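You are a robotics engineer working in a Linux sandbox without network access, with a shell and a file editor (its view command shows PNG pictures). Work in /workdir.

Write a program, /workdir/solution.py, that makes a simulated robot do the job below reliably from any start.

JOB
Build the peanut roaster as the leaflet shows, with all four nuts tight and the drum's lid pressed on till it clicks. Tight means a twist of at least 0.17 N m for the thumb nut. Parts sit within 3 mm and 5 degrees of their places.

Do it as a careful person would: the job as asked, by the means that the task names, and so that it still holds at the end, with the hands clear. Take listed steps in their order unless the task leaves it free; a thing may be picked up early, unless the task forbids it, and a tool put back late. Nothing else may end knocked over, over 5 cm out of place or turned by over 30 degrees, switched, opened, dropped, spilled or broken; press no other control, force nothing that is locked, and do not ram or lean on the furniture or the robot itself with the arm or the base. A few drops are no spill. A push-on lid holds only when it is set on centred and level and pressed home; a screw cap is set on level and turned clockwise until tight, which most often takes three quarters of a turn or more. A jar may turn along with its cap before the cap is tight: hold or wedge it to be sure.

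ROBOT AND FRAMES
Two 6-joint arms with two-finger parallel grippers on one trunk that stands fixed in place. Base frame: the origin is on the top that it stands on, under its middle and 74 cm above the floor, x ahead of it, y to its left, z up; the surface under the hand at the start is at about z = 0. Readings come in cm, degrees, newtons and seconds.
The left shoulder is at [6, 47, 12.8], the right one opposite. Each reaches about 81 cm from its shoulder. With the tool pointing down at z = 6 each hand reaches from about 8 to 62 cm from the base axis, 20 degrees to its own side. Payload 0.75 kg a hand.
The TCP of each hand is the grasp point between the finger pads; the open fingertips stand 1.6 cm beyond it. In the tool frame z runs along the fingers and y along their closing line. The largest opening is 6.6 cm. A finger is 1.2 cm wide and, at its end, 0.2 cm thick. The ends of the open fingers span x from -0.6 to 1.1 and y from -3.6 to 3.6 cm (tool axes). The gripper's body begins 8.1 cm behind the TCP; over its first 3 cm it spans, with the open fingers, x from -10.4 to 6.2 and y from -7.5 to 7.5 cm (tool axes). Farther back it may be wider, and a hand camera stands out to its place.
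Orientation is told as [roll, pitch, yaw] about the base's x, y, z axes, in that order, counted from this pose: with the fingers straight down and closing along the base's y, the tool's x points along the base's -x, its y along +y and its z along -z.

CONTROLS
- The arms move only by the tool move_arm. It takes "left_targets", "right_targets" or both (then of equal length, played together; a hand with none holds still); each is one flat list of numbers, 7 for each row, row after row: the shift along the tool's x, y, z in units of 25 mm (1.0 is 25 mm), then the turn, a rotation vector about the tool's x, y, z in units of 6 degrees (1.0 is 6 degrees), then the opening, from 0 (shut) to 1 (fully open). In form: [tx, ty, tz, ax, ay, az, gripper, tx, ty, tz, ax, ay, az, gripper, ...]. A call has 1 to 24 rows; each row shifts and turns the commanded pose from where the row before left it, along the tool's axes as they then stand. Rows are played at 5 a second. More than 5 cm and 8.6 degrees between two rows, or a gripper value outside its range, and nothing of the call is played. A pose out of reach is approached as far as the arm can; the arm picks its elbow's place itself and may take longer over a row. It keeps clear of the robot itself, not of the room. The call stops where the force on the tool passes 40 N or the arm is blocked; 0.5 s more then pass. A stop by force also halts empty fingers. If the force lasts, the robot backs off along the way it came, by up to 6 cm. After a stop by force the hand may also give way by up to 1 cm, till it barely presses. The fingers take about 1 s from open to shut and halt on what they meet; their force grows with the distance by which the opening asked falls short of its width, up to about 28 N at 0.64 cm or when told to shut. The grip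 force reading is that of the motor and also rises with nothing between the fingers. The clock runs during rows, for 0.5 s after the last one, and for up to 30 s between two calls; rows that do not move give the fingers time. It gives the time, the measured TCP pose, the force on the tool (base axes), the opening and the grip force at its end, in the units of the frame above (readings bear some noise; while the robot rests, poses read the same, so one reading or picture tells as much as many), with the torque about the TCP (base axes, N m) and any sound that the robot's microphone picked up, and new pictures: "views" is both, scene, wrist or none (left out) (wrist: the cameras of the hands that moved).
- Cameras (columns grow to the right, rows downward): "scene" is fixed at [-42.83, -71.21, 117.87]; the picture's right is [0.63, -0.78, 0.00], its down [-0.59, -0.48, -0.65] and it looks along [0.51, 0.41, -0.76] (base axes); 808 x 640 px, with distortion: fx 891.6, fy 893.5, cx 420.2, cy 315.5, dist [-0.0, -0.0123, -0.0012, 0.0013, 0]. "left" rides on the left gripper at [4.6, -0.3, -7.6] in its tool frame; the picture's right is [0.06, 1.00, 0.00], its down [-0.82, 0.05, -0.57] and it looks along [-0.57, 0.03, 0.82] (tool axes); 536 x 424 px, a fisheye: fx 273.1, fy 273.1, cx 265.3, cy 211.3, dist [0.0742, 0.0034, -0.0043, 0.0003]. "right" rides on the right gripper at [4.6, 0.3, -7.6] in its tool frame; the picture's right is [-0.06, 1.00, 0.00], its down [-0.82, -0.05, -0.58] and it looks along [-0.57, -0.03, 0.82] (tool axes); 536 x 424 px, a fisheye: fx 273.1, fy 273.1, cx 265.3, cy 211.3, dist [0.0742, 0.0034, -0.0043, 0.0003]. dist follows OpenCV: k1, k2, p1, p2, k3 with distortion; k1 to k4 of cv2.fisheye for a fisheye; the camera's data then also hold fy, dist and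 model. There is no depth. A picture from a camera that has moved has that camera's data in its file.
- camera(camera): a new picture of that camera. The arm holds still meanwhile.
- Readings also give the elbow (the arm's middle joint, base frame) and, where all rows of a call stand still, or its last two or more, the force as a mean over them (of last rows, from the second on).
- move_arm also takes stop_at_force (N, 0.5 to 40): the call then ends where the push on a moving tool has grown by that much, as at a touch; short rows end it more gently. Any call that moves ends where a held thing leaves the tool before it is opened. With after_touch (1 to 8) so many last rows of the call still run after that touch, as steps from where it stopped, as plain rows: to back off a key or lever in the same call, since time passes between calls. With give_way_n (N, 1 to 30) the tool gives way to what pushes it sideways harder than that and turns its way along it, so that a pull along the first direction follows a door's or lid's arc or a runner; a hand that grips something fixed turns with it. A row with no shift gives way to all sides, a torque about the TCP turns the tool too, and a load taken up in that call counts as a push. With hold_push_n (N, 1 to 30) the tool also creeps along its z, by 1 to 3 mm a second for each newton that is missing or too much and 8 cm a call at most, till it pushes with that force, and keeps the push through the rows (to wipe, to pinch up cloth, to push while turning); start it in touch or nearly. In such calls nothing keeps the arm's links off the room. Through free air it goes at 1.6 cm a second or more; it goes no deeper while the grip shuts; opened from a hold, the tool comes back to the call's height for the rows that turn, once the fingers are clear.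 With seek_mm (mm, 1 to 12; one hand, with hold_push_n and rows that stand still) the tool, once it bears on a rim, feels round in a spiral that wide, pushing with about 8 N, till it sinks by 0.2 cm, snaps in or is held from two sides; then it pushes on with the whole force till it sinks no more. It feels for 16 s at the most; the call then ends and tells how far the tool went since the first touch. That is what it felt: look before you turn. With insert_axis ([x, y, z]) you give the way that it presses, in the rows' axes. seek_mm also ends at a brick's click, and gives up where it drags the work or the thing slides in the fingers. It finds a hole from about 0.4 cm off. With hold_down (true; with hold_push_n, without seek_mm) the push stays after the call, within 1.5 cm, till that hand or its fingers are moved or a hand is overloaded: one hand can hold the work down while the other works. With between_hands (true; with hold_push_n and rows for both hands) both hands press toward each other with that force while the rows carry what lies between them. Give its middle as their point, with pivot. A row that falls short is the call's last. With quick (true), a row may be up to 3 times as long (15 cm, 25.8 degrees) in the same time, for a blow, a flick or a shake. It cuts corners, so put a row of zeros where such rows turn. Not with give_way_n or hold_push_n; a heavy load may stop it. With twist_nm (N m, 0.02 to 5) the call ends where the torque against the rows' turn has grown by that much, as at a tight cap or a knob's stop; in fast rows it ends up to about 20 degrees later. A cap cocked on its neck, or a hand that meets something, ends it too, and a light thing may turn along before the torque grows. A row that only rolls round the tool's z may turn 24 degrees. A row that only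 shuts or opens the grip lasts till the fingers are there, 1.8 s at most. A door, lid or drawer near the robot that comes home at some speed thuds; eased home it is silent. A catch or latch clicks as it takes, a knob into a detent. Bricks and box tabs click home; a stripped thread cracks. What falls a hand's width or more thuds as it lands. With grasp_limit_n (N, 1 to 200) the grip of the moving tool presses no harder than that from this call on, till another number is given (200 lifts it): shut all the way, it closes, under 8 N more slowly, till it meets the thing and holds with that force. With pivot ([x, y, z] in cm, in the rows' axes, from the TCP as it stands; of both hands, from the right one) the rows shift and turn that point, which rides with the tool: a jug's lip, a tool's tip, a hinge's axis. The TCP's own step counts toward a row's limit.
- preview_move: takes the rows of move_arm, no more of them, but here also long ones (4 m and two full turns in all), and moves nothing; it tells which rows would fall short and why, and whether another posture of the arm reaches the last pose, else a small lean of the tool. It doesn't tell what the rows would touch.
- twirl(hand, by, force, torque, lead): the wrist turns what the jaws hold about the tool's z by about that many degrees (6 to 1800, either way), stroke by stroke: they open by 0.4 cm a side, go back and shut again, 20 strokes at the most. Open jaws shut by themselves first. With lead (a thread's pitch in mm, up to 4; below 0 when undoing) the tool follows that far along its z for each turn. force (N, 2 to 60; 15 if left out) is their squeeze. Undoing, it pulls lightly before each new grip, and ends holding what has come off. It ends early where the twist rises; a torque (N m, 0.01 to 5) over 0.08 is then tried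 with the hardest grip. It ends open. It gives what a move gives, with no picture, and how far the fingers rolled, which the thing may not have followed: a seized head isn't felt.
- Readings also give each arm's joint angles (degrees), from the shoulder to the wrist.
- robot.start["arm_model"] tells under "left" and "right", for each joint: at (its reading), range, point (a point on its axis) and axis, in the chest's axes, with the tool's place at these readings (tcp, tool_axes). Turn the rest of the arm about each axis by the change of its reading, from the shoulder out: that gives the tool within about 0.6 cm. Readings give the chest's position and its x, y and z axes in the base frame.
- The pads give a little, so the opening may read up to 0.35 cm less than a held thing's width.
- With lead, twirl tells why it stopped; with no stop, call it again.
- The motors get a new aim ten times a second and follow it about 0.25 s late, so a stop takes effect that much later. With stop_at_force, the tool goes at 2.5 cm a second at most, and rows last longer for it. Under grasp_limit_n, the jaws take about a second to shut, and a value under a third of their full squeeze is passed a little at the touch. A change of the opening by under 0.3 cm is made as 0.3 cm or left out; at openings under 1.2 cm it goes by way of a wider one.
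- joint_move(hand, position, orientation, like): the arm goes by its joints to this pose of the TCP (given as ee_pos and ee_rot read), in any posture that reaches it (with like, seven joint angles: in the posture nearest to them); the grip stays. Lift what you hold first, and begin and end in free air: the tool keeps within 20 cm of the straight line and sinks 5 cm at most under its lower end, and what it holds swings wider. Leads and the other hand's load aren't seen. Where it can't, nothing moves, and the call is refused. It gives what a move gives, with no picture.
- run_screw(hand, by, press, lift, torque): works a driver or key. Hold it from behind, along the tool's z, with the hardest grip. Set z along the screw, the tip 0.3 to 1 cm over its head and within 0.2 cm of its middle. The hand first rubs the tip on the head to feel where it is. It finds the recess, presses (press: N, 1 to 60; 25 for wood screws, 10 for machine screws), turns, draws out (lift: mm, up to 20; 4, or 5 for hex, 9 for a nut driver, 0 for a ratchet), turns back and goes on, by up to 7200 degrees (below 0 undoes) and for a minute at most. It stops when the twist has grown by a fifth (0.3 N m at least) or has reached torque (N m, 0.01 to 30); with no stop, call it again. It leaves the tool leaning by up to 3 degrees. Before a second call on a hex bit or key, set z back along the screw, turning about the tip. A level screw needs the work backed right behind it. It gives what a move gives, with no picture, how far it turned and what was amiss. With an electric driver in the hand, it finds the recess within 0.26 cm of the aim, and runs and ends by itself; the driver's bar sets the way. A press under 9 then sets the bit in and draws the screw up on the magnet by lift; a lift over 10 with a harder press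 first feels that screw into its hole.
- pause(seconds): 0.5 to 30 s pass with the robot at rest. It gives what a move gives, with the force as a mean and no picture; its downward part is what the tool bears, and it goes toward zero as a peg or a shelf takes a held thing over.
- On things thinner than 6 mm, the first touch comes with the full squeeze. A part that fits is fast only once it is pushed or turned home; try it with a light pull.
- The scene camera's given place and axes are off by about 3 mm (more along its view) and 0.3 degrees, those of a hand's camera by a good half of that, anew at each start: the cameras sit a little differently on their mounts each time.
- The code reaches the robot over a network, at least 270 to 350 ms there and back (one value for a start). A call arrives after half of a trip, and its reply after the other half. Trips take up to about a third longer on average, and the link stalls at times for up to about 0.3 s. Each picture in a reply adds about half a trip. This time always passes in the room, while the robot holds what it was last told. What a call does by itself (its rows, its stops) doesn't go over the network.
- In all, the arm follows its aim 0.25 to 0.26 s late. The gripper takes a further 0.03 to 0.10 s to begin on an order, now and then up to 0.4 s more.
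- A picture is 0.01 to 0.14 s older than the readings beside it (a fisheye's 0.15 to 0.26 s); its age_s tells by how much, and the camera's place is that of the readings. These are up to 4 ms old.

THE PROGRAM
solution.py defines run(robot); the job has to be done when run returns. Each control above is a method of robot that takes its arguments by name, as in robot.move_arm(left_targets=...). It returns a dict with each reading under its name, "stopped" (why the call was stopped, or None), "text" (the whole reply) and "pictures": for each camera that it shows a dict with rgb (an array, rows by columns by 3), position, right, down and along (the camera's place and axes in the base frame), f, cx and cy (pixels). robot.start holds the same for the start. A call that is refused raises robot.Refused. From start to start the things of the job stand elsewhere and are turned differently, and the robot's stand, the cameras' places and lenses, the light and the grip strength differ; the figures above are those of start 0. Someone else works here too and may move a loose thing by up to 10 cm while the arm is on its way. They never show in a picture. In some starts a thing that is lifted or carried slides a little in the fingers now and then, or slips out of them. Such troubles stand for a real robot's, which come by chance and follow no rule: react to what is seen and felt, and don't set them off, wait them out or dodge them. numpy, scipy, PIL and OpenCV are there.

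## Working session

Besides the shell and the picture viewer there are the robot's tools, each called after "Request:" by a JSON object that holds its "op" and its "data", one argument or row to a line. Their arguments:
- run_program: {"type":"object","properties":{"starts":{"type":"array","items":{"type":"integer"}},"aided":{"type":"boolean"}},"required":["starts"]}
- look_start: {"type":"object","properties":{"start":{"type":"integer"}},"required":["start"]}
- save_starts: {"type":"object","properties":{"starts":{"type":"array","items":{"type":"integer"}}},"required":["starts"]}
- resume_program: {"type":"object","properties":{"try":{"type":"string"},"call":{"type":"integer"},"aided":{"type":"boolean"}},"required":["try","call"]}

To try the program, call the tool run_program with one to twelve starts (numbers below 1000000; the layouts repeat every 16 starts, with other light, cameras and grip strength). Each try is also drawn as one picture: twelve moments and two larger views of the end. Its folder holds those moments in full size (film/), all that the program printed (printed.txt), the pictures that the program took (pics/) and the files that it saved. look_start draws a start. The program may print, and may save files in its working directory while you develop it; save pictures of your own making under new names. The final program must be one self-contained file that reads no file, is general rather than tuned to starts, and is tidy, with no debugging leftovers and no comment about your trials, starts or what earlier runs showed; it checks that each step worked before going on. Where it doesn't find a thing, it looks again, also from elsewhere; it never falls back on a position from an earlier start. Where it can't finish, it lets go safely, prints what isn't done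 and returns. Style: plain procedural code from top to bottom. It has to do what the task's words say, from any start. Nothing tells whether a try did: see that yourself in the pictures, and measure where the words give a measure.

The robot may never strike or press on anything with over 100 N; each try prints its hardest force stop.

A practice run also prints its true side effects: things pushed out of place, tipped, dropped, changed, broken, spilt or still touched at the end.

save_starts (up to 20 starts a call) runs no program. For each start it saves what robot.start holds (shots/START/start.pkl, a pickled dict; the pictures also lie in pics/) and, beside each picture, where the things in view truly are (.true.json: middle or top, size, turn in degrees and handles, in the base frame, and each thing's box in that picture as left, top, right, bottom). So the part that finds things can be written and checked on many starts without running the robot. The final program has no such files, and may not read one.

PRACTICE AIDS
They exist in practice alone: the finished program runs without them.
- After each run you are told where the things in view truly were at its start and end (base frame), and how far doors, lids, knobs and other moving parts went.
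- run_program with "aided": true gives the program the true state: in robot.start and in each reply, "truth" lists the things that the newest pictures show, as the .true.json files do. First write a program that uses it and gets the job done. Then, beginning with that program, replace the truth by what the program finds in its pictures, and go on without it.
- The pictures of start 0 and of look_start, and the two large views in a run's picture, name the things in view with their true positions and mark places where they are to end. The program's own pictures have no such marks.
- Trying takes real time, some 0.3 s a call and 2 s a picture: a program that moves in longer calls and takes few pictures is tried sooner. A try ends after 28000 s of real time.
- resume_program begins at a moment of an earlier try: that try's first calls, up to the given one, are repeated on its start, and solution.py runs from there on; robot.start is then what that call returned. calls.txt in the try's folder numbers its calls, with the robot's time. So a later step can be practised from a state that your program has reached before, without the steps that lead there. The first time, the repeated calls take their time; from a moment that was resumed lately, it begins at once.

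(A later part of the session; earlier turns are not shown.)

```bash
cd /workdir && cat src/d_see.py src/e_move.py src/f_survey.py
```

```text
# ---------------------------------------------------------------- fitting shapes to pictures
# A view holds a picture, its lens, the camera's pose and the shapes of the robot in front of it.

BORDER = 100


def make_view(picture):
    tone = np.sqrt(picture["rgb"].astype(np.float32) / 255 + 0.02)
    return {"lens": picture, "tone": cv2.GaussianBlur(tone, (0, 0), 0.6)}


def pixels_of(view, points):
    return project(view["lens"], apply(inv(view["camera"]), points))


def in_picture(view, pixels, border=4):
    height, width = view["tone"].shape[:2]
    return np.all((pixels > border) & (pixels < [width - 1 - border, height - 1 - border]), axis=-1)


def unhidden(view, points, blockers, margin=0.04):
    """Which points neither the robot nor the blockers, pairs of shape and pose, hide."""
    free = np.ones(len(points), bool)
    for (shape, frame), grow in [(item, 0.08) for item in view["robot"]] + [(item, margin) for item in blockers]:
        local, eye = apply(inv(frame), points), apply(inv(frame), view["camera"][:3, 3])
        rays = local - eye
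        nearest = eye + rays * np.clip(rays @ (shape["middle"] - eye) / np.sum(rays * rays, axis=1), 0, 1)[:, None]
        near = np.nonzero(free & (norm(nearest - shape["middle"], axis=1) < shape["radius"] + grow))[0]
        if len(near):
            free[near] = ~hidden_by(shape, local[near], eye, grow)
    return free


def visible_edges(view, shape, frame, blockers=(), most=3000):
    """The numbers of the shape's edge samples that show in the view, thinned to about so many at most."""
    eye = apply(inv(frame), view["camera"][:3, 3])
    sight = eye - shape["points"]
    one, two = np.sum(shape["one"] * sight, axis=1) > 0, np.sum(shape["two"] * sight, axis=1) > 0
    seen = np.nonzero(np.where(shape["smooth"], one != two, one | two))[0]
    seen = seen[in_picture(view, pixels_of(view, apply(frame, shape["points"][seen])))]
    seen = seen[::max(1, len(seen) // most)]
    seen = seen[unhidden(view, apply(frame, shape["points"][seen]), blockers)]
    return seen[~hidden_by(shape, shape["points"][seen], eye, -0.012)]


def edge_lines(view, shape, frame, seen):
    """Pixels, normals and lengths in the picture of edge samples."""
    pixels = pixels_of(view, apply(frame, shape["points"][seen]))
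    run = (pixels_of(view, apply(frame, shape["points"][seen] + 0.01 * shape["along"][seen])) - pixels) / 0.01
    return pixels, unit(run)[:, ::-1] * [-1, 1], norm(run, axis=1) * shape["length"][seen]


def match_edges(view, pixels, normals, spread):
    """How far along each normal the likeliest edge of the picture lies, and how sure that is."""
    steps = np.arange(-np.ceil(2.5 * spread) - 1, np.ceil(2.5 * spread) + 1.1, 0.5)
    profile = 0
    for aside in (-1, 0, 1):
        where = (pixels + aside * normals[:, ::-1] * [-1, 1])[:, None] + steps[None, :, None] * normals[:, None]
        profile = profile + cv2.remap(view["tone"], where.astype(np.float32), None, cv2.INTER_CUBIC, borderMode=cv2.BORDER_REPLICATE) / 3
    slope = norm(profile[:, 2:] - profile[:, :-2], axis=2)
    before, here, after = slope[:, :-2], slope[:, 1:-1], slope[:, 2:]
    peak = (here > before) & (here >= after) & (here > 0.01)
    offsets = steps[2:-2] + 0.25 * peak * (before - after) / np.minimum(before - 2 * here + after, -1e-9)
    merit = peak * here ** 1.5 / (here ** 1.5 + 0.05 ** 1.5) * np.exp(-0.5 * (offsets / spread) ** 2)
    best = np.arange(len(pixels)), merit.argmax(axis=1)
    return offsets[best], merit[best]


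def fit_shape(views, shape, frame, doubt, blockers=(), spreads=(4, 3, 2, 1.5, 1, 1), prior=None, axes=np.eye(3)):
    """Move the shape till its edges lie on those of the views.

    doubt says how far it may be from the prior pose, in cm and degrees along and about the axes.
    Gives the pose, how well its edges were found, the length of edge in view and the information on the pose.
    """
    prior = frame if prior is None else prior
    axes = np.kron(np.eye(2), axes.T @ prior[:3, :3])
    firmness = axes.T @ np.diag(1 / np.array(doubt, float) ** 2) @ axes
    nudges = [step_pose(row) for row in np.diag([0.001] * 3 + [0.01] * 3)]
    for turn, spread in enumerate(spreads):
        slopes, misses, merits, lengths = [np.zeros((0, 6))], [[]], [[]], [[]]
        if turn % 2 == 0:
            shown = [visible_edges(view, shape, frame, blockers) for view in views]
        for view, seen in zip(views, shown):
            if len(seen):
                pixels, normals, length = edge_lines(view, shape, frame, seen)
                offsets, merit = match_edges(view, pixels, normals, spread)
                moved = pixels_of(view, np.array([apply(frame @ nudge, shape["points"][seen]) for nudge in nudges]))
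                slopes.append(np.sum((moved - pixels) * normals, axis=2).T / ([0.001] * 3 + [0.01] * 3))
                misses.append(offsets), merits.append(merit), lengths.append(np.minimum(length, 6))
        slopes, misses, merits, lengths = (np.concatenate(rows) for rows in (slopes, misses, merits, lengths))
        step, off = np.zeros(6), pose_step(inv(prior) @ frame)
        for _ in range(5):
            weights = merits * lengths / (1 + (2 * (misses - slopes @ step) / spread) ** 2) / (4 * spread)
            information = (slopes.T * weights) @ slopes
            step = np.linalg.solve(information + firmness, (slopes.T * weights) @ misses - firmness @ off)
        frame = frame @ step_pose(step)
    return {"pose": frame, "score": merits @ lengths / (lengths.sum() + 20), "length": lengths.sum(), "information": information}


def silhouette(view, shape, frame):
    """The shape's outline filled in, as a mask of the view."""
    mask = np.zeros(view["tone"].shape[:2], np.uint8)
    pixels = np.round(pixels_of(view, apply(frame, shape["corners"])) * 8).clip(-3e4, 3e4).astype(np.int32)
    for solid in np.split(pixels, shape["splits"]):
        cv2.fillConvexPoly(mask, cv2.convexHull(solid), 1, shift=3)
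    return mask


def grown(mask, pixels):
    return cv2.dilate(mask, np.ones((2 * pixels + 1, 2 * pixels + 1), np.uint8))


def edge_maps(view):
    """For eight directions, how much of an edge across that direction each pixel shows, with a blank border."""
    if "maps" not in view:
        tone = cv2.GaussianBlur(view["tone"], (0, 0), 0.8)
        dx, dy = cv2.Sobel(tone, -1, 1, 0) / 4, cv2.Sobel(tone, -1, 0, 1) / 4
        slopes = [norm(np.float32(np.cos(angle)) * dx + np.float32(np.sin(angle)) * dy, axis=2) for angle in np.arange(8) * np.pi / 8]
        clear = [np.maximum(slopes[k] - 1.5 * slopes[k - 4], 0) for k in range(8)]
        maps = np.array([cv2.GaussianBlur(255 * edge / (edge + 0.04), (0, 0), 1.2) for edge in clear], np.uint8)
        view["maps"] = np.pad(maps, ((0, 0), (BORDER, BORDER), (BORDER, BORDER)))
    return view["maps"]


def slide_merits(view, shape, frame, reach, colour=None, blockers=()):
    """How well the shape fits when slid across the picture by up to reach pixels, and how much of it shows.

    colour is a map of the picture, from -1 where it has not the shape's colour to 1 where it has.
    """
    seen = visible_edges(view, shape, frame, blockers, most=200)
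    if len(seen) < 5:
        return np.zeros((2 * reach + 1, 2 * reach + 1), np.float32), 1e-6
    pixels, normals, lengths = edge_lines(view, shape, frame, seen)
    ways = np.round(np.arctan2(normals[:, 1], normals[:, 0]) / np.pi * 8).astype(int) % 8
    x, y = np.round(pixels).astype(int).T + BORDER - reach
    windows = np.lib.stride_tricks.sliding_window_view(edge_maps(view), (2 * reach + 1, 2 * reach + 1), axis=(1, 2))
    merits = np.einsum("i,ijk", (lengths / lengths.sum() / 255).astype(np.float32), windows[ways, y, x])
    if colour is not None:
        inside = silhouette(view, shape, frame)
        left, top, width, height = np.add(cv2.boundingRect(inside), [BORDER - 4, BORDER - 4, 8, 8])
        inside = np.pad(inside, BORDER)[top:top + height, left:left + width]
        ring = grown(inside, 4) - grown(inside, 1)
        stencil = (inside / max(inside.sum(), 1) - 0.5 * ring / max(ring.sum(), 1)).astype(np.float32)
        around = cv2.getRectSubPix(colour, (width + 2 * reach, height + 2 * reach), (left + width / 2 - 0.5 - BORDER, top + height / 2 - 0.5 - BORDER))
        merits += 0.1 * cv2.matchTemplate(around, stencil, cv2.TM_CCORR)
    return merits, lengths.mean() * len(seen)


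def slide_shape(view, shape, frame, reach, colour=None):
    """Slide the shape across one picture to where it fits best; gives the merit and the pose."""
    merits, _ = slide_merits(view, shape, frame, reach, colour)
    down, right = np.unravel_index(merits.argmax(), merits.shape)
    start, end = rays_of(view["lens"], pixels_of(view, apply(frame, shape["middle"])) + [[0, 0], [right - reach, down - reach]])
    swing = view["camera"] @ spin(*np.degrees(np.cross(start, end))) @ inv(view["camera"])
    return merits.max(), swing @ frame


def slide_jointly(views, maps, shape, frame, reach, rises, blockers=()):
    """Shift the shape by up to reach cm along the table, and by one of the rises, to where it fits all views best."""
    steps = np.arange(-reach, reach + 0.01, max(0.12, reach / 40))
    shifts = np.stack(np.meshgrid(steps, steps, rises, indexing="ij"), axis=-1).reshape(len(steps), -1, 3)
    total, weights = 0, 0
    for view, colour in zip(views, maps):
        centre, *nudged = pixels_of(view, apply(frame, shape["middle"]) + np.vstack([np.zeros(3), np.eye(3) * 0.1]))
        slides = shifts @ ((nudged - centre) * 10)
        span = int(min(np.abs(slides).max() + 1, BORDER))
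        merits, length = slide_merits(view, shape, frame, span, colour, blockers)
        total = total + length ** 0.5 * cv2.remap(merits, (slides + span).astype(np.float32), None, cv2.INTER_LINEAR)
        weights += length ** 0.5
    return total.max() / weights, shift(*shifts[np.unravel_index(total.argmax(), total.shape)]) @ frame


# ---------------------------------------------------------------- moving and looking

OPEN = 6.6
ROW_UNITS = np.array([2.5, 2.5, 2.5, 6.0, 6.0, 6.0])
JOINT_AXES = (2, 1, 1, 2, 1, 2)
LINK_WEIGHTS = ((1, 0.8, 20.0), (3, 0.7, 18.0), (5, 0.9, 9.0))
JOINT_GIVE = np.array([0.0, 0.014, 0.011, 0.07, 0.07, 0.0])
JOINT_DRAG = np.array([0.07, 0.3, 0.3, 0.15, 0.2, 0.2])
SIGNS = {"left": np.array([-1, 1, 1, -1, 1, -1]), "right": np.ones(6)}

ROBOT = {}
ARMS = {}
WORLD = {"things": [], "edge": 57.0}


class Trouble(Exception):
    """A step did not work."""


def connect(robot):
    ROBOT.update(link=robot, reply=robot.start)
    for hand in HANDS:
        tool, lens = read_tool(robot.start, hand), robot.start["pictures"][hand]
        mount = inv(tool) @ camera_pose(lens)
        ARMS[hand] = {"aim": joints_for(hand, tool), "opening": OPEN, "errors": arm_errors(hand, np.zeros(18)),
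                      "held": None, "told mount": mount, "mount": mount, "way": np.zeros(6), "lag": np.zeros(6), "astray": False,
                      "optics": make_view(lens)}


def call(name, **arguments):
    ROBOT["reply"] = getattr(ROBOT["link"], name)(**arguments)
    return ROBOT["reply"]


def read_joints(hand):
    return joints_for(hand, read_tool(ROBOT["reply"], hand))


def tool_now(hand):
    return true_tool(ARMS[hand]["errors"], hand, read_joints(hand))


def width_now(hand):
    return ROBOT["reply"][hand + "_grip_width"]


def joints_to(hand, tools):
    return readings_for(ARMS[hand]["errors"], hand, tools)


def aim_view(view):
    """Give the view the camera's pose and the parts of the robot in sight, as they follow from its joint readings."""
    view.update(robot=[], covered={})
    for hand, (q, width) in view["postures"].items():
        tool = true_tool(ARMS[hand]["errors"], hand, q)
        view["robot"] += finger_frames(tool, width)
        if hand == view["hand"]:
            view.update(tool=tool, camera=tool @ ARMS[hand]["mount"])
        elif view["hand"] is None or norm(tool[:3, 3] - tool_at(view["hand"], view["postures"][view["hand"]][0])[:3, 3]) < 40:
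            view["robot"] += [(PALM, tool)] + [link[:2] for link in link_bodies(hand, q) if view["hand"] is None]
    return view


def view_from(hand, picture):
    postures = {each: (read_joints(each), width_now(each)) for each in HANDS}
    if hand:
        postures[hand] = joints_for(hand, camera_pose(picture) @ inv(ARMS[hand]["told mount"])), width_now(hand)
    camera = None if hand else WORLD.get("scene", camera_pose(picture))
    return aim_view(dict(make_view(picture), hand=hand, postures=postures, camera=camera))


def look(hand):
    """A new view from the hand's camera, or with None from the scene camera."""
    return view_from(hand, ROBOT["link"].camera(camera=hand or "scene")["pictures"][hand or "scene"])


def droop(hand, q, way):
    """How far the joints come to rest from their aim, under their load and after turning this way."""
    frames = joint_frames(hand, q)
    load = np.zeros(6)
    for link, weight, reach in LINK_WEIGHTS:
        centre = frames[link][:3, 3] + reach * frames[link][:3, 2]
        for joint in range(link + 1):
            arm, axis = centre - frames[joint][:3, 3], frames[joint][:3, JOINT_AXES[joint]]
            load[joint] += weight * (arm[0] * axis[1] - arm[1] * axis[0])
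    sag = JOINT_GIVE * load
    return sag - (JOINT_DRAG + 0.4 * np.abs(sag)) * way


def short_rows(hand, start, corners, stride=4.6, turn=8.3):
    """Joint poses through the corners that lie no more than a row apart."""
    rows = []
    for corner in corners:
        count = 1
        while True:
            steps = [start + (corner - start) * i / count for i in range(count + 1)]
            tools = [tool_at(hand, q) for q in steps]
            moves = np.array([pose_step(inv(a) @ b) for a, b in zip(tools, tools[1:])])
            excess = max(norm(moves[:, :3], axis=1).max() / stride, norm(moves[:, 3:], axis=1).max() / turn)
            if excess <= 1:
                break
            count = max(count + 1, int(count * excess))
        rows += steps[1:]
        start = corner
    return rows


def drive(paths, stride=4.6, **options):
    """Send each hand in paths through its joint aims; tells whether they all ran without a stop."""
    paths = {hand: short_rows(hand, ARMS[hand]["aim"], corners, stride, min(8.3, 4 * stride)) for hand, corners in paths.items()}
    count = max(map(len, paths.values()))
    for first in range(0, count, 24):
        targets = {}
        for hand, path in paths.items():
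            arm, rows = ARMS[hand], []
            for q in (path + path[-1:] * count)[first:min(first + 24, count)]:
                rows += [*(pose_step(inv(tool_at(hand, arm["aim"])) @ tool_at(hand, q)) / ROW_UNITS), arm["opening"] / OPEN]
                arm["aim"] = q
            targets[hand + "_targets"] = [float(number) for number in rows]
        reply = call("move_arm", views="none", **targets, **options)
        if reply["stopped"] or "out of reach" in reply["text"]:
            for hand in paths:
                lose_aim(hand)
            return False
    return True


def lose_aim(hand):
    """Note that the robot has changed the arm's aim by itself."""
    ARMS[hand].update(aim=read_joints(hand), astray=True, lag=np.zeros(6))


def regain_aim(hand):
    """Set the arm's aim anew, to where it stands in free air."""
    arm, q = ARMS[hand], read_joints(hand)
    aim = q - droop(hand, q, np.zeros(6))
    tool = tool_at(hand, aim)
    call("joint_move", hand=hand, position=tool[:3, 3].tolist(), like=ROBOT["reply"][hand + "_joint angles"],
         orientation=Rotation.from_matrix(tool[:3, :3] @ DOWN).as_euler("xyz", degrees=True).tolist())
    arm.update(aim=aim, astray=False)


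def move(hand, corners, stride=4.6, learnt=True, **options):
    """Take the arm through these joint readings, allowing for its droop and, if learnt, for how it lagged at its last rest."""
    arm, last, aims = ARMS[hand], read_joints(hand), []
    for q in corners:
        arm["way"] = np.where(np.abs(q - last) > 0.1, np.sign(q - last), arm["way"])
        aims.append(q - droop(hand, q, arm["way"]) - learnt * arm["lag"])
        last = q
    return drive({hand: aims}, stride, **options)


def learn_lag(hand, share=1.0):
    """Note how far the arm, at rest in free air, stands from where its droop would have it."""
    arm, q = ARMS[hand], read_joints(hand)
    arm["lag"] = arm["lag"] + share * (q - arm["aim"] - droop(hand, q, arm["way"]) - arm["lag"])


def line(hand, start, end, step=1.5):
    """Joint readings that take the tool straight from one pose to another."""
    change = pose_step(inv(start) @ end)
    count = int(max(norm(change[:3]) / step, norm(change[3:]) / 8)) + 1
    corners = joints_to(hand, np.array([start @ step_pose(change * (i + 1) / count) for i in range(count)]))
    if not np.all((corners > JOINT_LOW - 8) & (corners < JOINT_HIGH + 3)):
        raise Trouble("out of the %s arm's reach" % hand)
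    return list(corners)


def set_fingers(hand, opening):
    ARMS[hand]["opening"] = float(np.clip(opening, 0, OPEN))
    return drive({hand: [ARMS[hand]["aim"]]})


# ---------------------------------------------------------------- finding the base and calibrating the arms

ARM_DOUBT = np.array([1, 0.7, 0.7, 3, 2, 3, 0.35, 0.35, 0.15, 0.3, 0.4, 0.3, 0.04, 0.04, 0.06, 0.2, 0.2, 0.2])
SCENE_DOUBT = np.array([0.3, 0.3, 0.6, 0.3, 0.3, 0.3])
SIGHTING_NOISE = np.array([0.03, 0.03, 0.04, 0.15, 0.15, 0.1])


def best_fit(views, shape, frames, doubt, blockers=(), **options):
    return max((fit_shape(views, shape, frame, doubt, blockers, **options) for frame in frames), key=lambda fit: fit["score"])


def calibrate_mount(hand, views):
    """Find where the hand's camera sits from how it sees the open fingers."""
    told = ARMS[hand]["told mount"]
    views = [dict(view, camera=told, robot=[]) for view in views]
    slid = sorted((slide_shape(view, OPEN_TIPS, np.eye(4), 14) for view in views[:4]), key=lambda found: -found[0])[0][1]
    tip = np.array([0.4, 0, 1.0])
    starts = [shift(*(apply(slid, tip) - tip + depth * unit(tip - told[:3, 3]))) for depth in (-0.3, 0, 0.3)]
    fit = best_fit(views[::2], OPEN_TIPS, starts, [0.25] * 3 + [0.25] * 3, prior=np.eye(4))
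    ARMS[hand]["mount"] = inv(fit["pose"]) @ told


def search_base(scene):
    """The base's likeliest pose on the table in front of the robot."""
    dark, eye = evidence(scene, "dark", []), scene["camera"][:3, 3]
    found = [slide_shape(scene, SHAPES["base"], shift(33, 0) @ spin(z=yaw), 90, 3 * dark) for yaw in range(-180, 0, 4)]
    starts = []
    for _, frame in sorted(found, key=lambda item: -item[0])[:6]:
        place = eye + (frame[:3, 3] - eye) * eye[2] / (eye[2] - frame[2, 3])
        starts.append(slide_shape(scene, SHAPES["base"], pose(place) @ spin(z=heading(frame[:3, 0])), 8, dark)[1])
    return best_fit([scene], SHAPES["base"], starts, [2, 2, 0.3, 0.3, 0.3, 5])


def sight_base(view, frame, reach):
    """How the view shows the base, where it may be off by reach pixels."""
    shape, starts = SHAPES["base"], [frame]
    if reach:
        roll = view["camera"][:3, 2] * (1 if view["hand"] else 0)
        turned = [pose(frame[:3, 3]) @ spin(*(angle * roll)) @ pose(turn=frame[:3, :3]) for angle in (-6, -3, 0, 3, 6)]
        starts = [found[1] for found in sorted((slide_shape(view, shape, start, reach) for start in turned), key=lambda found: -found[0])[:2]]
    fit = best_fit([view], shape, starts, [2, 2, 2, 4, 4, 4])
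    spread = inv(fit["information"] + 1e-2 * np.eye(6)) + np.diag(SIGHTING_NOISE ** 2)
    return dict(fit, view=view, seen=inv(view["camera"]) @ fit["pose"], weight=np.linalg.cholesky(inv(spread)).T)


def solve_errors(sightings, base, told_scene):
    """The arms' errors, the scene camera's pose and the base's pose that explain the sightings best."""
    def unpack(x):
        errors = {hand: arm_errors(hand, x[18 * i:18 * i + 18] * ARM_DOUBT) for i, hand in enumerate(HANDS)}
        return errors, told_scene @ step_pose(x[36:42] * SCENE_DOUBT), base @ shift(*x[42:44]) @ spin(z=x[44])

    def misses(x):
        errors, scene, frame = unpack(x)
        rows = []
        for sighting in sightings:
            hand = sighting["view"]["hand"]
            camera = true_tool(errors[hand], hand, sighting["view"]["postures"][hand][0]) @ ARMS[hand]["mount"] if hand else scene
            miss = sighting["weight"] @ pose_step(inv(camera @ sighting["seen"]) @ frame)
            rows.append(miss / (1 + miss @ miss / 25) ** 0.35)
        return np.concatenate(rows + [x[:42]])

    solution = least_squares(misses, np.zeros(45), max_nfev=15, ftol=1e-3)
    return unpack(solution.x)


def calibrate(views, scene):
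    """Find the base, and from its pictures how far the arms and cameras are from where they are read."""
    for hand in HANDS:
        calibrate_mount(hand, [view for view in views if view["hand"] == hand])
    learn_table_colour([scene])
    found, told_scene = search_base(scene), scene["camera"]
    base = pose([*found["pose"][:2, 3], 0]) @ spin(z=wrap(heading(found["pose"][:3, 0]) + 90, 180) - 90)
    for reach in (40, 0):
        near = [aim_view(view) for view in views if norm(view["camera"][:2, 3] - base[:2, 3]) < 30] + [scene]
        sightings = [sight_base(view, base, reach) for view in near]
        sightings = [sighting for sighting in sightings if sighting["length"] > 300]
        errors, scene["camera"], base = solve_errors(sightings, base, told_scene)
        for hand in HANDS:
            ARMS[hand]["errors"] = errors[hand]
    WORLD["scene"] = scene["camera"]
    for view in views + [scene]:
        aim_view(view)
    for hand in HANDS:
        learn_table_colour([view for view in views if view["hand"] == hand])
    return base
```

```bash
cd /workdir && cat src/i_act.py
```

```text
# ---------------------------------------------------------------- the survey

SURVEY = np.array([[10, -15, 105, -20, 115, -15], [15, -15, 110, -25, 90, -60], [5, 25, 65, -20, 100, -85],
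                   [25, -15, 110, -35, 65, -145], [35, 0, 95, 15, 105, 20], [50, 15, 75, -15, 60, -125],
                   [60, 15, 75, -10, 105, -30], [75, 10, 75, 0, 95, 75], [25, 30, 60, 35, 110, 70],
                   [25, 5, 100, 45, 60, 140], [55, -10, 95, 30, 65, 120]], float)
SURVEY_ORDER = {"left": (10, 9, 8, 7, 6, 5, 4, 0, 1, 2, 3, 0), "right": (0, 1, 2, 3, 0, 4, 5, 6, 7, 8, 9, 10)}


def survey():
    """Look over the table with both hands, calibrate them and find everything."""
    views = []
    drive({hand: [PARK * SIGNS[hand]] for hand in HANDS})
    for numbers in zip(*(SURVEY_ORDER[hand] for hand in HANDS)):
        drive({hand: [SURVEY[number] * SIGNS[hand]] for hand, number in zip(HANDS, numbers)})
        views += [look(hand) for hand in HANDS]
    drive({hand: [PARK * SIGNS[hand]] for hand in HANDS})
    scene = look(None)
    things = WORLD["things"]
    things.append({"kind": "base", "pose": calibrate(views, scene), "seat": np.eye(4)})
    views.append(scene)
    WORLD["edge"] = find_table_edge(views)
    things.append(find_leaflet(views, things))
    things += [find_board("rack", -1, views, things), find_board("cradle", 1, views, things)]
    things += find_racked_panels(things[2], views, things)
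    for kind, count in COUNTS.items():
        things += find_parts(kind, count - len(loose_parts(kind)), views, things)


# ---------------------------------------------------------------- carrying


def base():
    return WORLD["things"][0]


def carried_along():
    """Bring the poses of held parts up to date."""
    for hand, arm in ARMS.items():
        if arm["held"]:
            arm["held"]["part"]["pose"] = tool_now(hand) @ arm["held"]["grip"]


def mark_lost(part):
    """Note that the part has to be looked for, at about the place under its last pose."""
    part.pop("seat", None)
    part.update(lost=True, pose=shift(z=-apply(part["pose"], SHAPES[part["kind"]]["corners"])[:, 2].min()) @ part["pose"])


def check_grip(hand):
    """Raise Trouble where the part has left the fingers."""
    held = ARMS[hand]["held"]
    carried_along()
    if held and (width_now(hand) < held["shut"] - max(0.12, 0.3 * held["shut"]) or "left the tool" in str(ROBOT["reply"]["stopped"])):
        ARMS[hand]["held"] = None
        mark_lost(held["part"])
        raise Trouble("the %s slipped out" % held["part"]["kind"])


def make_way(hand, goals):
    """Send the other arm off where it stands near this one at any of these joint readings."""
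    other = other_hand(hand)
    bodies = arm_bodies(other, read_joints(other))
    if min(clearance(arm_bodies(hand, q), bodies, 4) for q in goals) < 4:
        travel(other, PARK * SIGNS[other])


def travel(hand, goal, then=()):
    """Take the arm by a free way to the joint readings goal, and on through those in then."""
    if ARMS[hand]["astray"]:
        regain_aim(hand)
    try:
        corners = route(hand, goal)
    except Trouble:
        other = other_hand(hand)
        if ARMS[other]["held"] or np.abs(read_joints(other) - PARK * SIGNS[other]).max() < 5:
            raise
        move(other, route(other, PARK * SIGNS[other]), learnt=False)
        corners = route(hand, goal)
    ARMS[hand]["lag"] = np.zeros(6)
    arrived = move(hand, corners + list(then))
    check_grip(hand)
    if not arrived:
        raise Trouble("the %s arm was stopped: %s" % (hand, ROBOT["reply"]["stopped"]))
    learn_lag(hand, 0.6)


def rise(hand, height, stride=2.0):
    """Lift the hand straight up, as far as it reaches, and then inward."""
    q, tool = read_joints(hand), tool_now(hand)
    corners = [lifted(hand, q, part * height) for part in (0.25, 0.5, 0.75, 1)]
    risen = move(hand, corners, stride, learnt=False)
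    check_grip(hand)
    return risen and tool_now(hand)[2, 3] > tool[2, 3] + 0.5 * height


def known_but(*things):
    return [thing for thing in WORLD["things"] if not thing.get("lost") and not any(thing is other for other in things)]


def look_at_part(hand, part, doubt, reach):
    """Measure a part from the hand's camera; tells whether it is still about where it was."""
    kind, view, known = part["kind"], look(hand), known_but(part)
    shape, colour = SHAPES[kind], evidence(view, COLOURS[kind], known)
    blockers = blockers_near(known, part["pose"][:3, 3], shape["radius"] + 4)
    starts = [part["pose"], slide_jointly([view], [colour], shape, part["pose"], reach, [0], blockers)[1]]
    fit = best_fit([view], shape, starts, doubt, blockers, prior=part["pose"])
    merit = fit["score"] + 0.3 * colour_fit([view], [colour], shape, fit["pose"])
    note("look", kind, "merit", merit, fit["score"], "moved", pose_step(inv(part["pose"]) @ fit["pose"]))
    if merit > 0.5:
        part["pose"] = fit["pose"]
    return merit > 0.5


def grasp_miss(hand, part, grasp):
    return pose_step(inv(part["pose"] @ grasp["frame"]) @ tool_now(hand))


def reach_for(hand, part, grasp, back):
    """Bring the open fingers round the part, coming from this shift away; tells whether the part is still there."""
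    for attempt in range(4):
        tool = part["pose"] @ grasp["frame"]
        start = shift(*(back * (1 if attempt == 0 else 0.6))) @ tool
        move(hand, [joints_to(hand, shift(*back * 0.5) @ start)] * (attempt == 0) + [joints_to(hand, start)], 1.2)
        if attempt == 0:
            learn_lag(hand, 0.6)
        arrived = move(hand, line(hand, start, tool), 1.0)
        if not look_at_part(hand, part, [0.25, 0.25, 0.1, 1.5, 1.5, 3], 0.4):
            return False
        miss = grasp_miss(hand, part, grasp)
        note("reach", part["kind"], miss, ROBOT["reply"][hand + "_ft_force"])
        if not arrived or np.all(np.abs(miss[:3]) < [0.22, 0.3, 0.22]):
            break
        learn_lag(hand, 0.6)
    return norm(miss[:3]) < 0.7


def close_on(hand, part, grasp):
    """Shut the fingers on the part and check that they have it."""
    set_fingers(hand, 0)
    note("shut", part["kind"], width_now(hand), ROBOT["reply"][hand + "_finger_force"])
    if not -0.45 < width_now(hand) - grasp["width"] < 0.4 or width_now(hand) < 0.04:
        set_fingers(hand, grasp["width"] + 1.5)
        return False
    grip = inv(tool_now(hand)) @ part["pose"]
    miss = pose_step(grip @ grasp["frame"])
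    grip = step_pose(miss * [1, 0, 1, 0, 1, 0]) @ inv(grasp["frame"])
    ARMS[hand]["held"] = {"part": part, "grip": grip, "width": grasp["width"], "shut": width_now(hand), "final": grasp["final"]}
    return True


def go_above(hand, tool):
    """Take the open hand to where its camera looks down on this pose of the tool."""
    low, obstacles = joints_to(hand, tool), surroundings()
    ARMS[hand]["opening"] = OPEN
    heights = [lifted(hand, low, height) for height in (6.5, 9, 12, 15)]
    above = next((q for q in heights if clearance(arm_bodies(hand, q), obstacles, 1) >= 1), heights[-1])
    make_way(hand, [low, above])
    travel(hand, above)


def pick(part, plan):
    """Take a loose part by the planned grasp and lift it."""
    hand, grasp = plan["hand"], plan["grasp"]
    go_above(hand, part["pose"] @ grasp["frame"])
    there = look_at_part(hand, part, [0.5, 0.5, 0.12, 3, 3, 5], 0.8)
    if there:
        ARMS[hand]["opening"] = plan["opening"]
        there = reach_for(hand, part, grasp, 3 * UP) and close_on(hand, part, grasp)
        rise(hand, 6)
    if not there:
        mark_lost(part)
        raise Trouble("the %s was not where it had been seen" % part["kind"])


def let_go(hand, opening, height=LIFT + 1):
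    carried_along()
    ARMS[hand]["held"] = None
    set_fingers(hand, opening)
    rise(hand, height)


def put_down(part, plan):
    """Set a held part down for a while."""
    hand = plan["hand"]
    tool = plan["target"] @ inv(ARMS[hand]["held"]["grip"])
    above = joints_to(hand, shift(z=LIFT) @ tool)
    make_way(hand, [above, joints_to(hand, tool)])
    travel(hand, above)
    move(hand, line(hand, shift(z=LIFT) @ tool, shift(z=-0.25) @ tool), 1.0)
    check_grip(hand)
    let_go(hand, plan["release"])
    landed = plan["target"]
    part["pose"] = resting(part["kind"], spin(z=heading(landed[:3, 0])), apply(landed, SHAPES[part["kind"]]["middle"]), 0) if landed[2, 2] > 0.9 else landed


def hand_over(part, plan):
    """Pass a held part to the other hand."""
    giver, taker, grasp = plan["hand"], other_hand(plan["hand"]), plan["taken"]
    goal = joints_to(giver, tool_for(giver, plan["meeting"]))
    make_way(giver, [goal])
    travel(giver, goal)
    measure_held(giver, [look(giver)])
    ARMS[taker]["opening"] = OPEN
    travel(taker, joints_to(taker, part["pose"] @ grasp["frame"] @ shift(z=-6)))
    check_grip(giver)
    given, back = ARMS[giver]["held"], -3 * (part["pose"] @ grasp["frame"])[:3, 2]
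    taken = look_at_part(taker, part, [0.5, 0.5, 0.5, 3, 3, 3], 0.8)
    if taken:
        ARMS[taker]["opening"] = min(grasp["width"] + 2, OPEN)
        taken = reach_for(taker, part, grasp, back) and close_on(taker, part, grasp)
    leaver = giver if taken else taker
    if taken:
        ARMS[giver]["held"] = None
        set_fingers(giver, given["width"] + 1.5)
    move(leaver, line(leaver, tool_now(leaver), tool_now(leaver) @ shift(z=-5)), 1.5, learnt=False)
    check_grip(other_hand(leaver))
    if not taken:
        raise Trouble("the %s hand could not take the %s" % (taker, part["kind"]))


# ---------------------------------------------------------------- looking for lost parts


def watch_poses(hand, centre, elevations, distances):
    """Tool poses from which the hand's camera looks at the centre, and their joint readings."""
    cameras = []
    for azimuth in range(0, 360, 20):
        for elevation in elevations:
            for distance in distances:
                facing = shift(*centre) @ spin(z=azimuth) @ spin(y=-elevation) @ shift(x=distance) @ spin(y=-90) @ spin(z=90)
                cameras += [facing @ spin(z=roll) @ spin(x=-14) for roll in range(0, 360, 45)]
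    tools = np.array(cameras) @ inv(ARMS[hand]["mount"])
    return tools, joints_to(hand, tools)


def free_hands():
    return [hand for hand in HANDS if not ARMS[hand]["held"]]


def views_round(centre, count):
    """Look at a place from several sides."""
    views, obstacles = [], surroundings()
    hand = min(free_hands(), key=lambda hand: norm(SHOULDERS[hand] - centre))
    ARMS[hand]["opening"] = OPEN
    tools, joints = watch_poses(hand, centre, (50, 65, 80), (25, 30))
    sights = unit(centre - (tools @ ARMS[hand]["mount"])[:, :3, 3])
    costs = strain(joints, tools) + sights[:, 2]
    for _ in range(count):
        _, at = cheapest(costs + np.abs(joints - read_joints(hand)).max(axis=1) / 150,
                         lambda number: 0 if clearance(arm_bodies(hand, joints[number]), obstacles, 3) >= 3 else np.inf)
        if at:
            make_way(hand, [joints[at]])
            travel(hand, joints[at])
            views.append(look(hand))
            costs = costs + 3 * np.exp(-(norm(sights - sights[at], axis=1) / 0.6) ** 2)
    return views


def views_all_over():
    """Go through the poses of the survey again, as far as they are free."""
    views = []
    for hand in free_hands():
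        ARMS[hand]["opening"] = OPEN
        for q in SURVEY * SIGNS[hand]:
            if clearance(arm_bodies(hand, q), surroundings(), 2) >= 2:
                make_way(hand, [q])
                travel(hand, q)
                views.append(look(hand))
        travel(hand, PARK * SIGNS[hand])
    return views


def seek(part):
    """Find a lost part: first near its last place, then all over the table."""
    kind, views = part["kind"], []
    place = apply(part["pose"], SHAPES[kind]["middle"])
    for more_views in (lambda: views_round(place * [1, 1, 0] + UP, 3), views_all_over):
        views += more_views()
        found = find_parts(kind, 1, views + [look(None)], known_but(part))
        if found:
            note("FOUND", kind, found[0]["merit"], found[0]["pose"][:3, 3], "tilt", angle_between(found[0]["pose"][:3, 2], UP))
            part.update(pose=found[0]["pose"], lost=False)
            return
    raise Trouble("the %s is nowhere to be seen" % kind)


# ---------------------------------------------------------------- measuring at the roaster


def mounted():
    return [thing for thing in WORLD["things"] if "seat" in thing and not holder_of(thing)]


def post_watcher(holder, part, frame, ways):
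    """Put the free hand where its camera sees the part at this pose and stays clear of the holder at the joint readings ways."""
    hand, shape = other_hand(holder), SHAPES[part["kind"]]
    points = apply(frame, shape["skin"][::max(1, len(shape["skin"]) // 60)])
    points = np.vstack([points, points - ENTRY[part["kind"]] * 0.3 * UP - UP * HOVER])
    centre, tool = points.mean(axis=0), true_tool(ARMS[holder]["errors"], holder, ways[0])
    ARMS[hand]["opening"] = OPEN
    tools, joints = watch_poses(hand, centre, (25, 40, 55), (19, 24, 30))
    tools, joints = np.vstack([tools, [tool_now(hand)]]), np.vstack([joints, read_joints(hand)])
    eyes = (tools @ ARMS[hand]["mount"])[:, :3, 3]
    sight = unit(centre - eyes)
    costs = 0.3 * strain(joints, tools) + norm(centre - eyes, axis=1) / 10 - 1.0 * np.minimum(np.abs(sight @ tool[:3, int(part["kind"] != "nut")]), 0.7)
    costs += np.minimum(np.abs(joints - joints[-1]).max(axis=1) / 60, 0.5) + np.abs(joints - joints[-1]).max(axis=1) / 300
    near, arm = surroundings(), [each for q in ways for each in arm_bodies(holder, q)]
    hiding = finger_frames(tool, ARMS[holder]["held"]["width"]) + [(PALM, tool)] + blockers_near(mounted(), centre, 10)

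    def hindrance(number):
        view = {"camera": tools[number] @ ARMS[hand]["mount"], "robot": finger_frames(tools[number], OPEN), **ARMS[hand]["optics"]}
        shown = np.mean(in_picture(view, pixels_of(view, points), 25) & unhidden(view, points, hiding))
        bodies = arm_bodies(hand, joints[number])
        return 4 * (1 - shown) if shown > 0.1 and clearance(bodies, near, 2.5) >= 2.5 and clearance(bodies, arm, 3) >= 3 else np.inf

    _, at = cheapest(costs, hindrance, slack=0.9)
    if at and at[0] < len(tools) - 1:
        travel(hand, joints[at])
    return bool(at)


def register(views, blockers):
    """Find the roaster in the views, and set their cameras right by it."""
    things = mounted()
    whole = joined([(SHAPES[thing["kind"]], thing["seat"]) for thing in things if thing["kind"] != "drum"])
    blockers = blockers + [(SHAPES["drum"], thing["pose"]) for thing in things if thing["kind"] == "drum"]
    starts = [base()["pose"], slide_jointly(views, [None] * len(views), whole, base()["pose"], 1.2, [0], blockers)[1]]
    fit = best_fit(views, whole, starts[int(norm(starts[0] - starts[1]) < 0.2):], [1, 1, 0.003, 0.01, 0.01, 3], blockers, spreads=(4, 3, 2, 1.5))
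    note("base", fit["score"], pose_step(inv(base()["pose"]) @ fit["pose"])[[0, 1, 5]])
    for thing in things:
        thing["pose"] = fit["pose"] @ thing["seat"]
    for view in views:
        own = fit_shape([view], whole, fit["pose"], [0.15, 0.15, 0.15, 0.25, 0.25, 0.25], blockers, (3, 2, 1.5, 1, 1, 1))
        note("  cam", view["hand"], own["score"], round(own["length"]), pose_step(inv(fit["pose"]) @ own["pose"]))
        view["camera"] = fit["pose"] @ inv(own["pose"]) @ view["camera"]
    return fit["score"]


def measure_held(hand, views):
    """Find how the part lies in the fingers."""
    held, tool = ARMS[hand]["held"], tool_now(hand)
    part, expected = held["part"], tool @ held["grip"]
    shape, blockers = SHAPES[part["kind"]], blockers_near(known_but(held["part"]), expected[:3, 3], 12)
    maps = [evidence(view, COLOURS[part["kind"]], known_but(part)) for view in views]
    tip = tool @ shift(0.35, 0, 1)
    swivelled = [tip @ spin(y=angle) @ inv(tip) @ expected for angle in (0, -5, 5, -10, 10, -18, 18, -30, 30)]
    slid = sorted((slide_jointly(views, maps, shape, frame, 0.7, (-0.6, -0.3, 0, 0.3, 0.6), blockers) for frame in swivelled), key=lambda found: -found[0])
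    fit = best_fit(views, shape, [expected] + [frame for _, frame in slid[:2]], [0.6, 0.2, 0.6, 1, 10, 1], blockers, axes=tool[:3, :3], prior=expected)
    note("held", part["kind"], fit["score"], round(fit["length"]), "grip change", pose_step(inv(tip) @ fit["pose"] @ inv(expected) @ tip))
    held["grip"], part["pose"] = inv(tool) @ fit["pose"], fit["pose"]
    return fit["score"]


def refit(views, thing, doubt=(0.2, 0.2, 0.2, 2, 2, 2)):
    """Measure a thing on the roaster anew."""
    blockers = blockers_near(known_but(thing), thing["pose"][:3, 3], 12)
    return fit_shape(views, SHAPES[thing["kind"]], thing["pose"], doubt, blockers, (2, 2, 1.5, 1, 1, 1))


def seat_now(kind, seat, views):
    """Where a part of this kind is to go, by the thing that takes it."""
    wanted = base()["pose"] @ seat
    hosts = [thing for thing in mounted() if thing["kind"] == HOSTS.get(kind, "base")]
    hosts = hosts if kind == "drum" else sorted(hosts, key=lambda thing: norm(thing["pose"][:3, 3] - wanted[:3, 3]))[:1]
    frames = [refit(views, host)["pose"] @ inv(host.get("meant", np.eye(4))) @ seat for host in hosts]
    if kind == "drum":
        ends = [apply(frame, apply(inv(seat) @ host["meant"], [0, 0, 1.18])) for frame, host in zip(frames, hosts)]
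        return pose(np.mean(ends, axis=0), wanted[:3, :3]) @ spin(z=wrap(heading(ends[0] - ends[1]) - heading(wanted[:3, 0]), 180))
    return frames[0] if kind == "lid" else pose(frames[0][:3, 3]) @ spin(z=heading(frames[0][:3, 0]))


HOVER = 1.0
HOSTS = {"bar": "pan", "bearing": "bridge", "drum": "bearing", "lid": "drum"}


def nearest_target(kind, seat, frame):
    """The pose in the seat that takes the least turn from this one."""
    if kind in ("nut", "lid"):
        swing = np.cross(frame[:3, 2], seat[:3, 2])
        return pose(seat[:3, 3], spin(*np.degrees(np.arcsin(norm(swing))) * unit(swing))[:3, :3] @ frame[:3, :3])
    return max(targets_for(kind, seat), key=lambda target: np.trace(target[:3, :3].T @ frame[:3, :3]))


def observe(hand, seat, watched=True):
    """Look at the held part and its seat; gives the pose that the part is to have."""
    part = ARMS[hand]["held"]["part"]
    carried_along()
    views = [look(hand)] + [look(other_hand(hand))] * watched
    register(views, [(SHAPES[part["kind"]], part["pose"])])
    measure_held(hand, views)
    target = nearest_target(part["kind"], seat_now(part["kind"], seat, views), part["pose"])
    note("  off", pose_step(inv(target) @ part["pose"]))
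    return target
```

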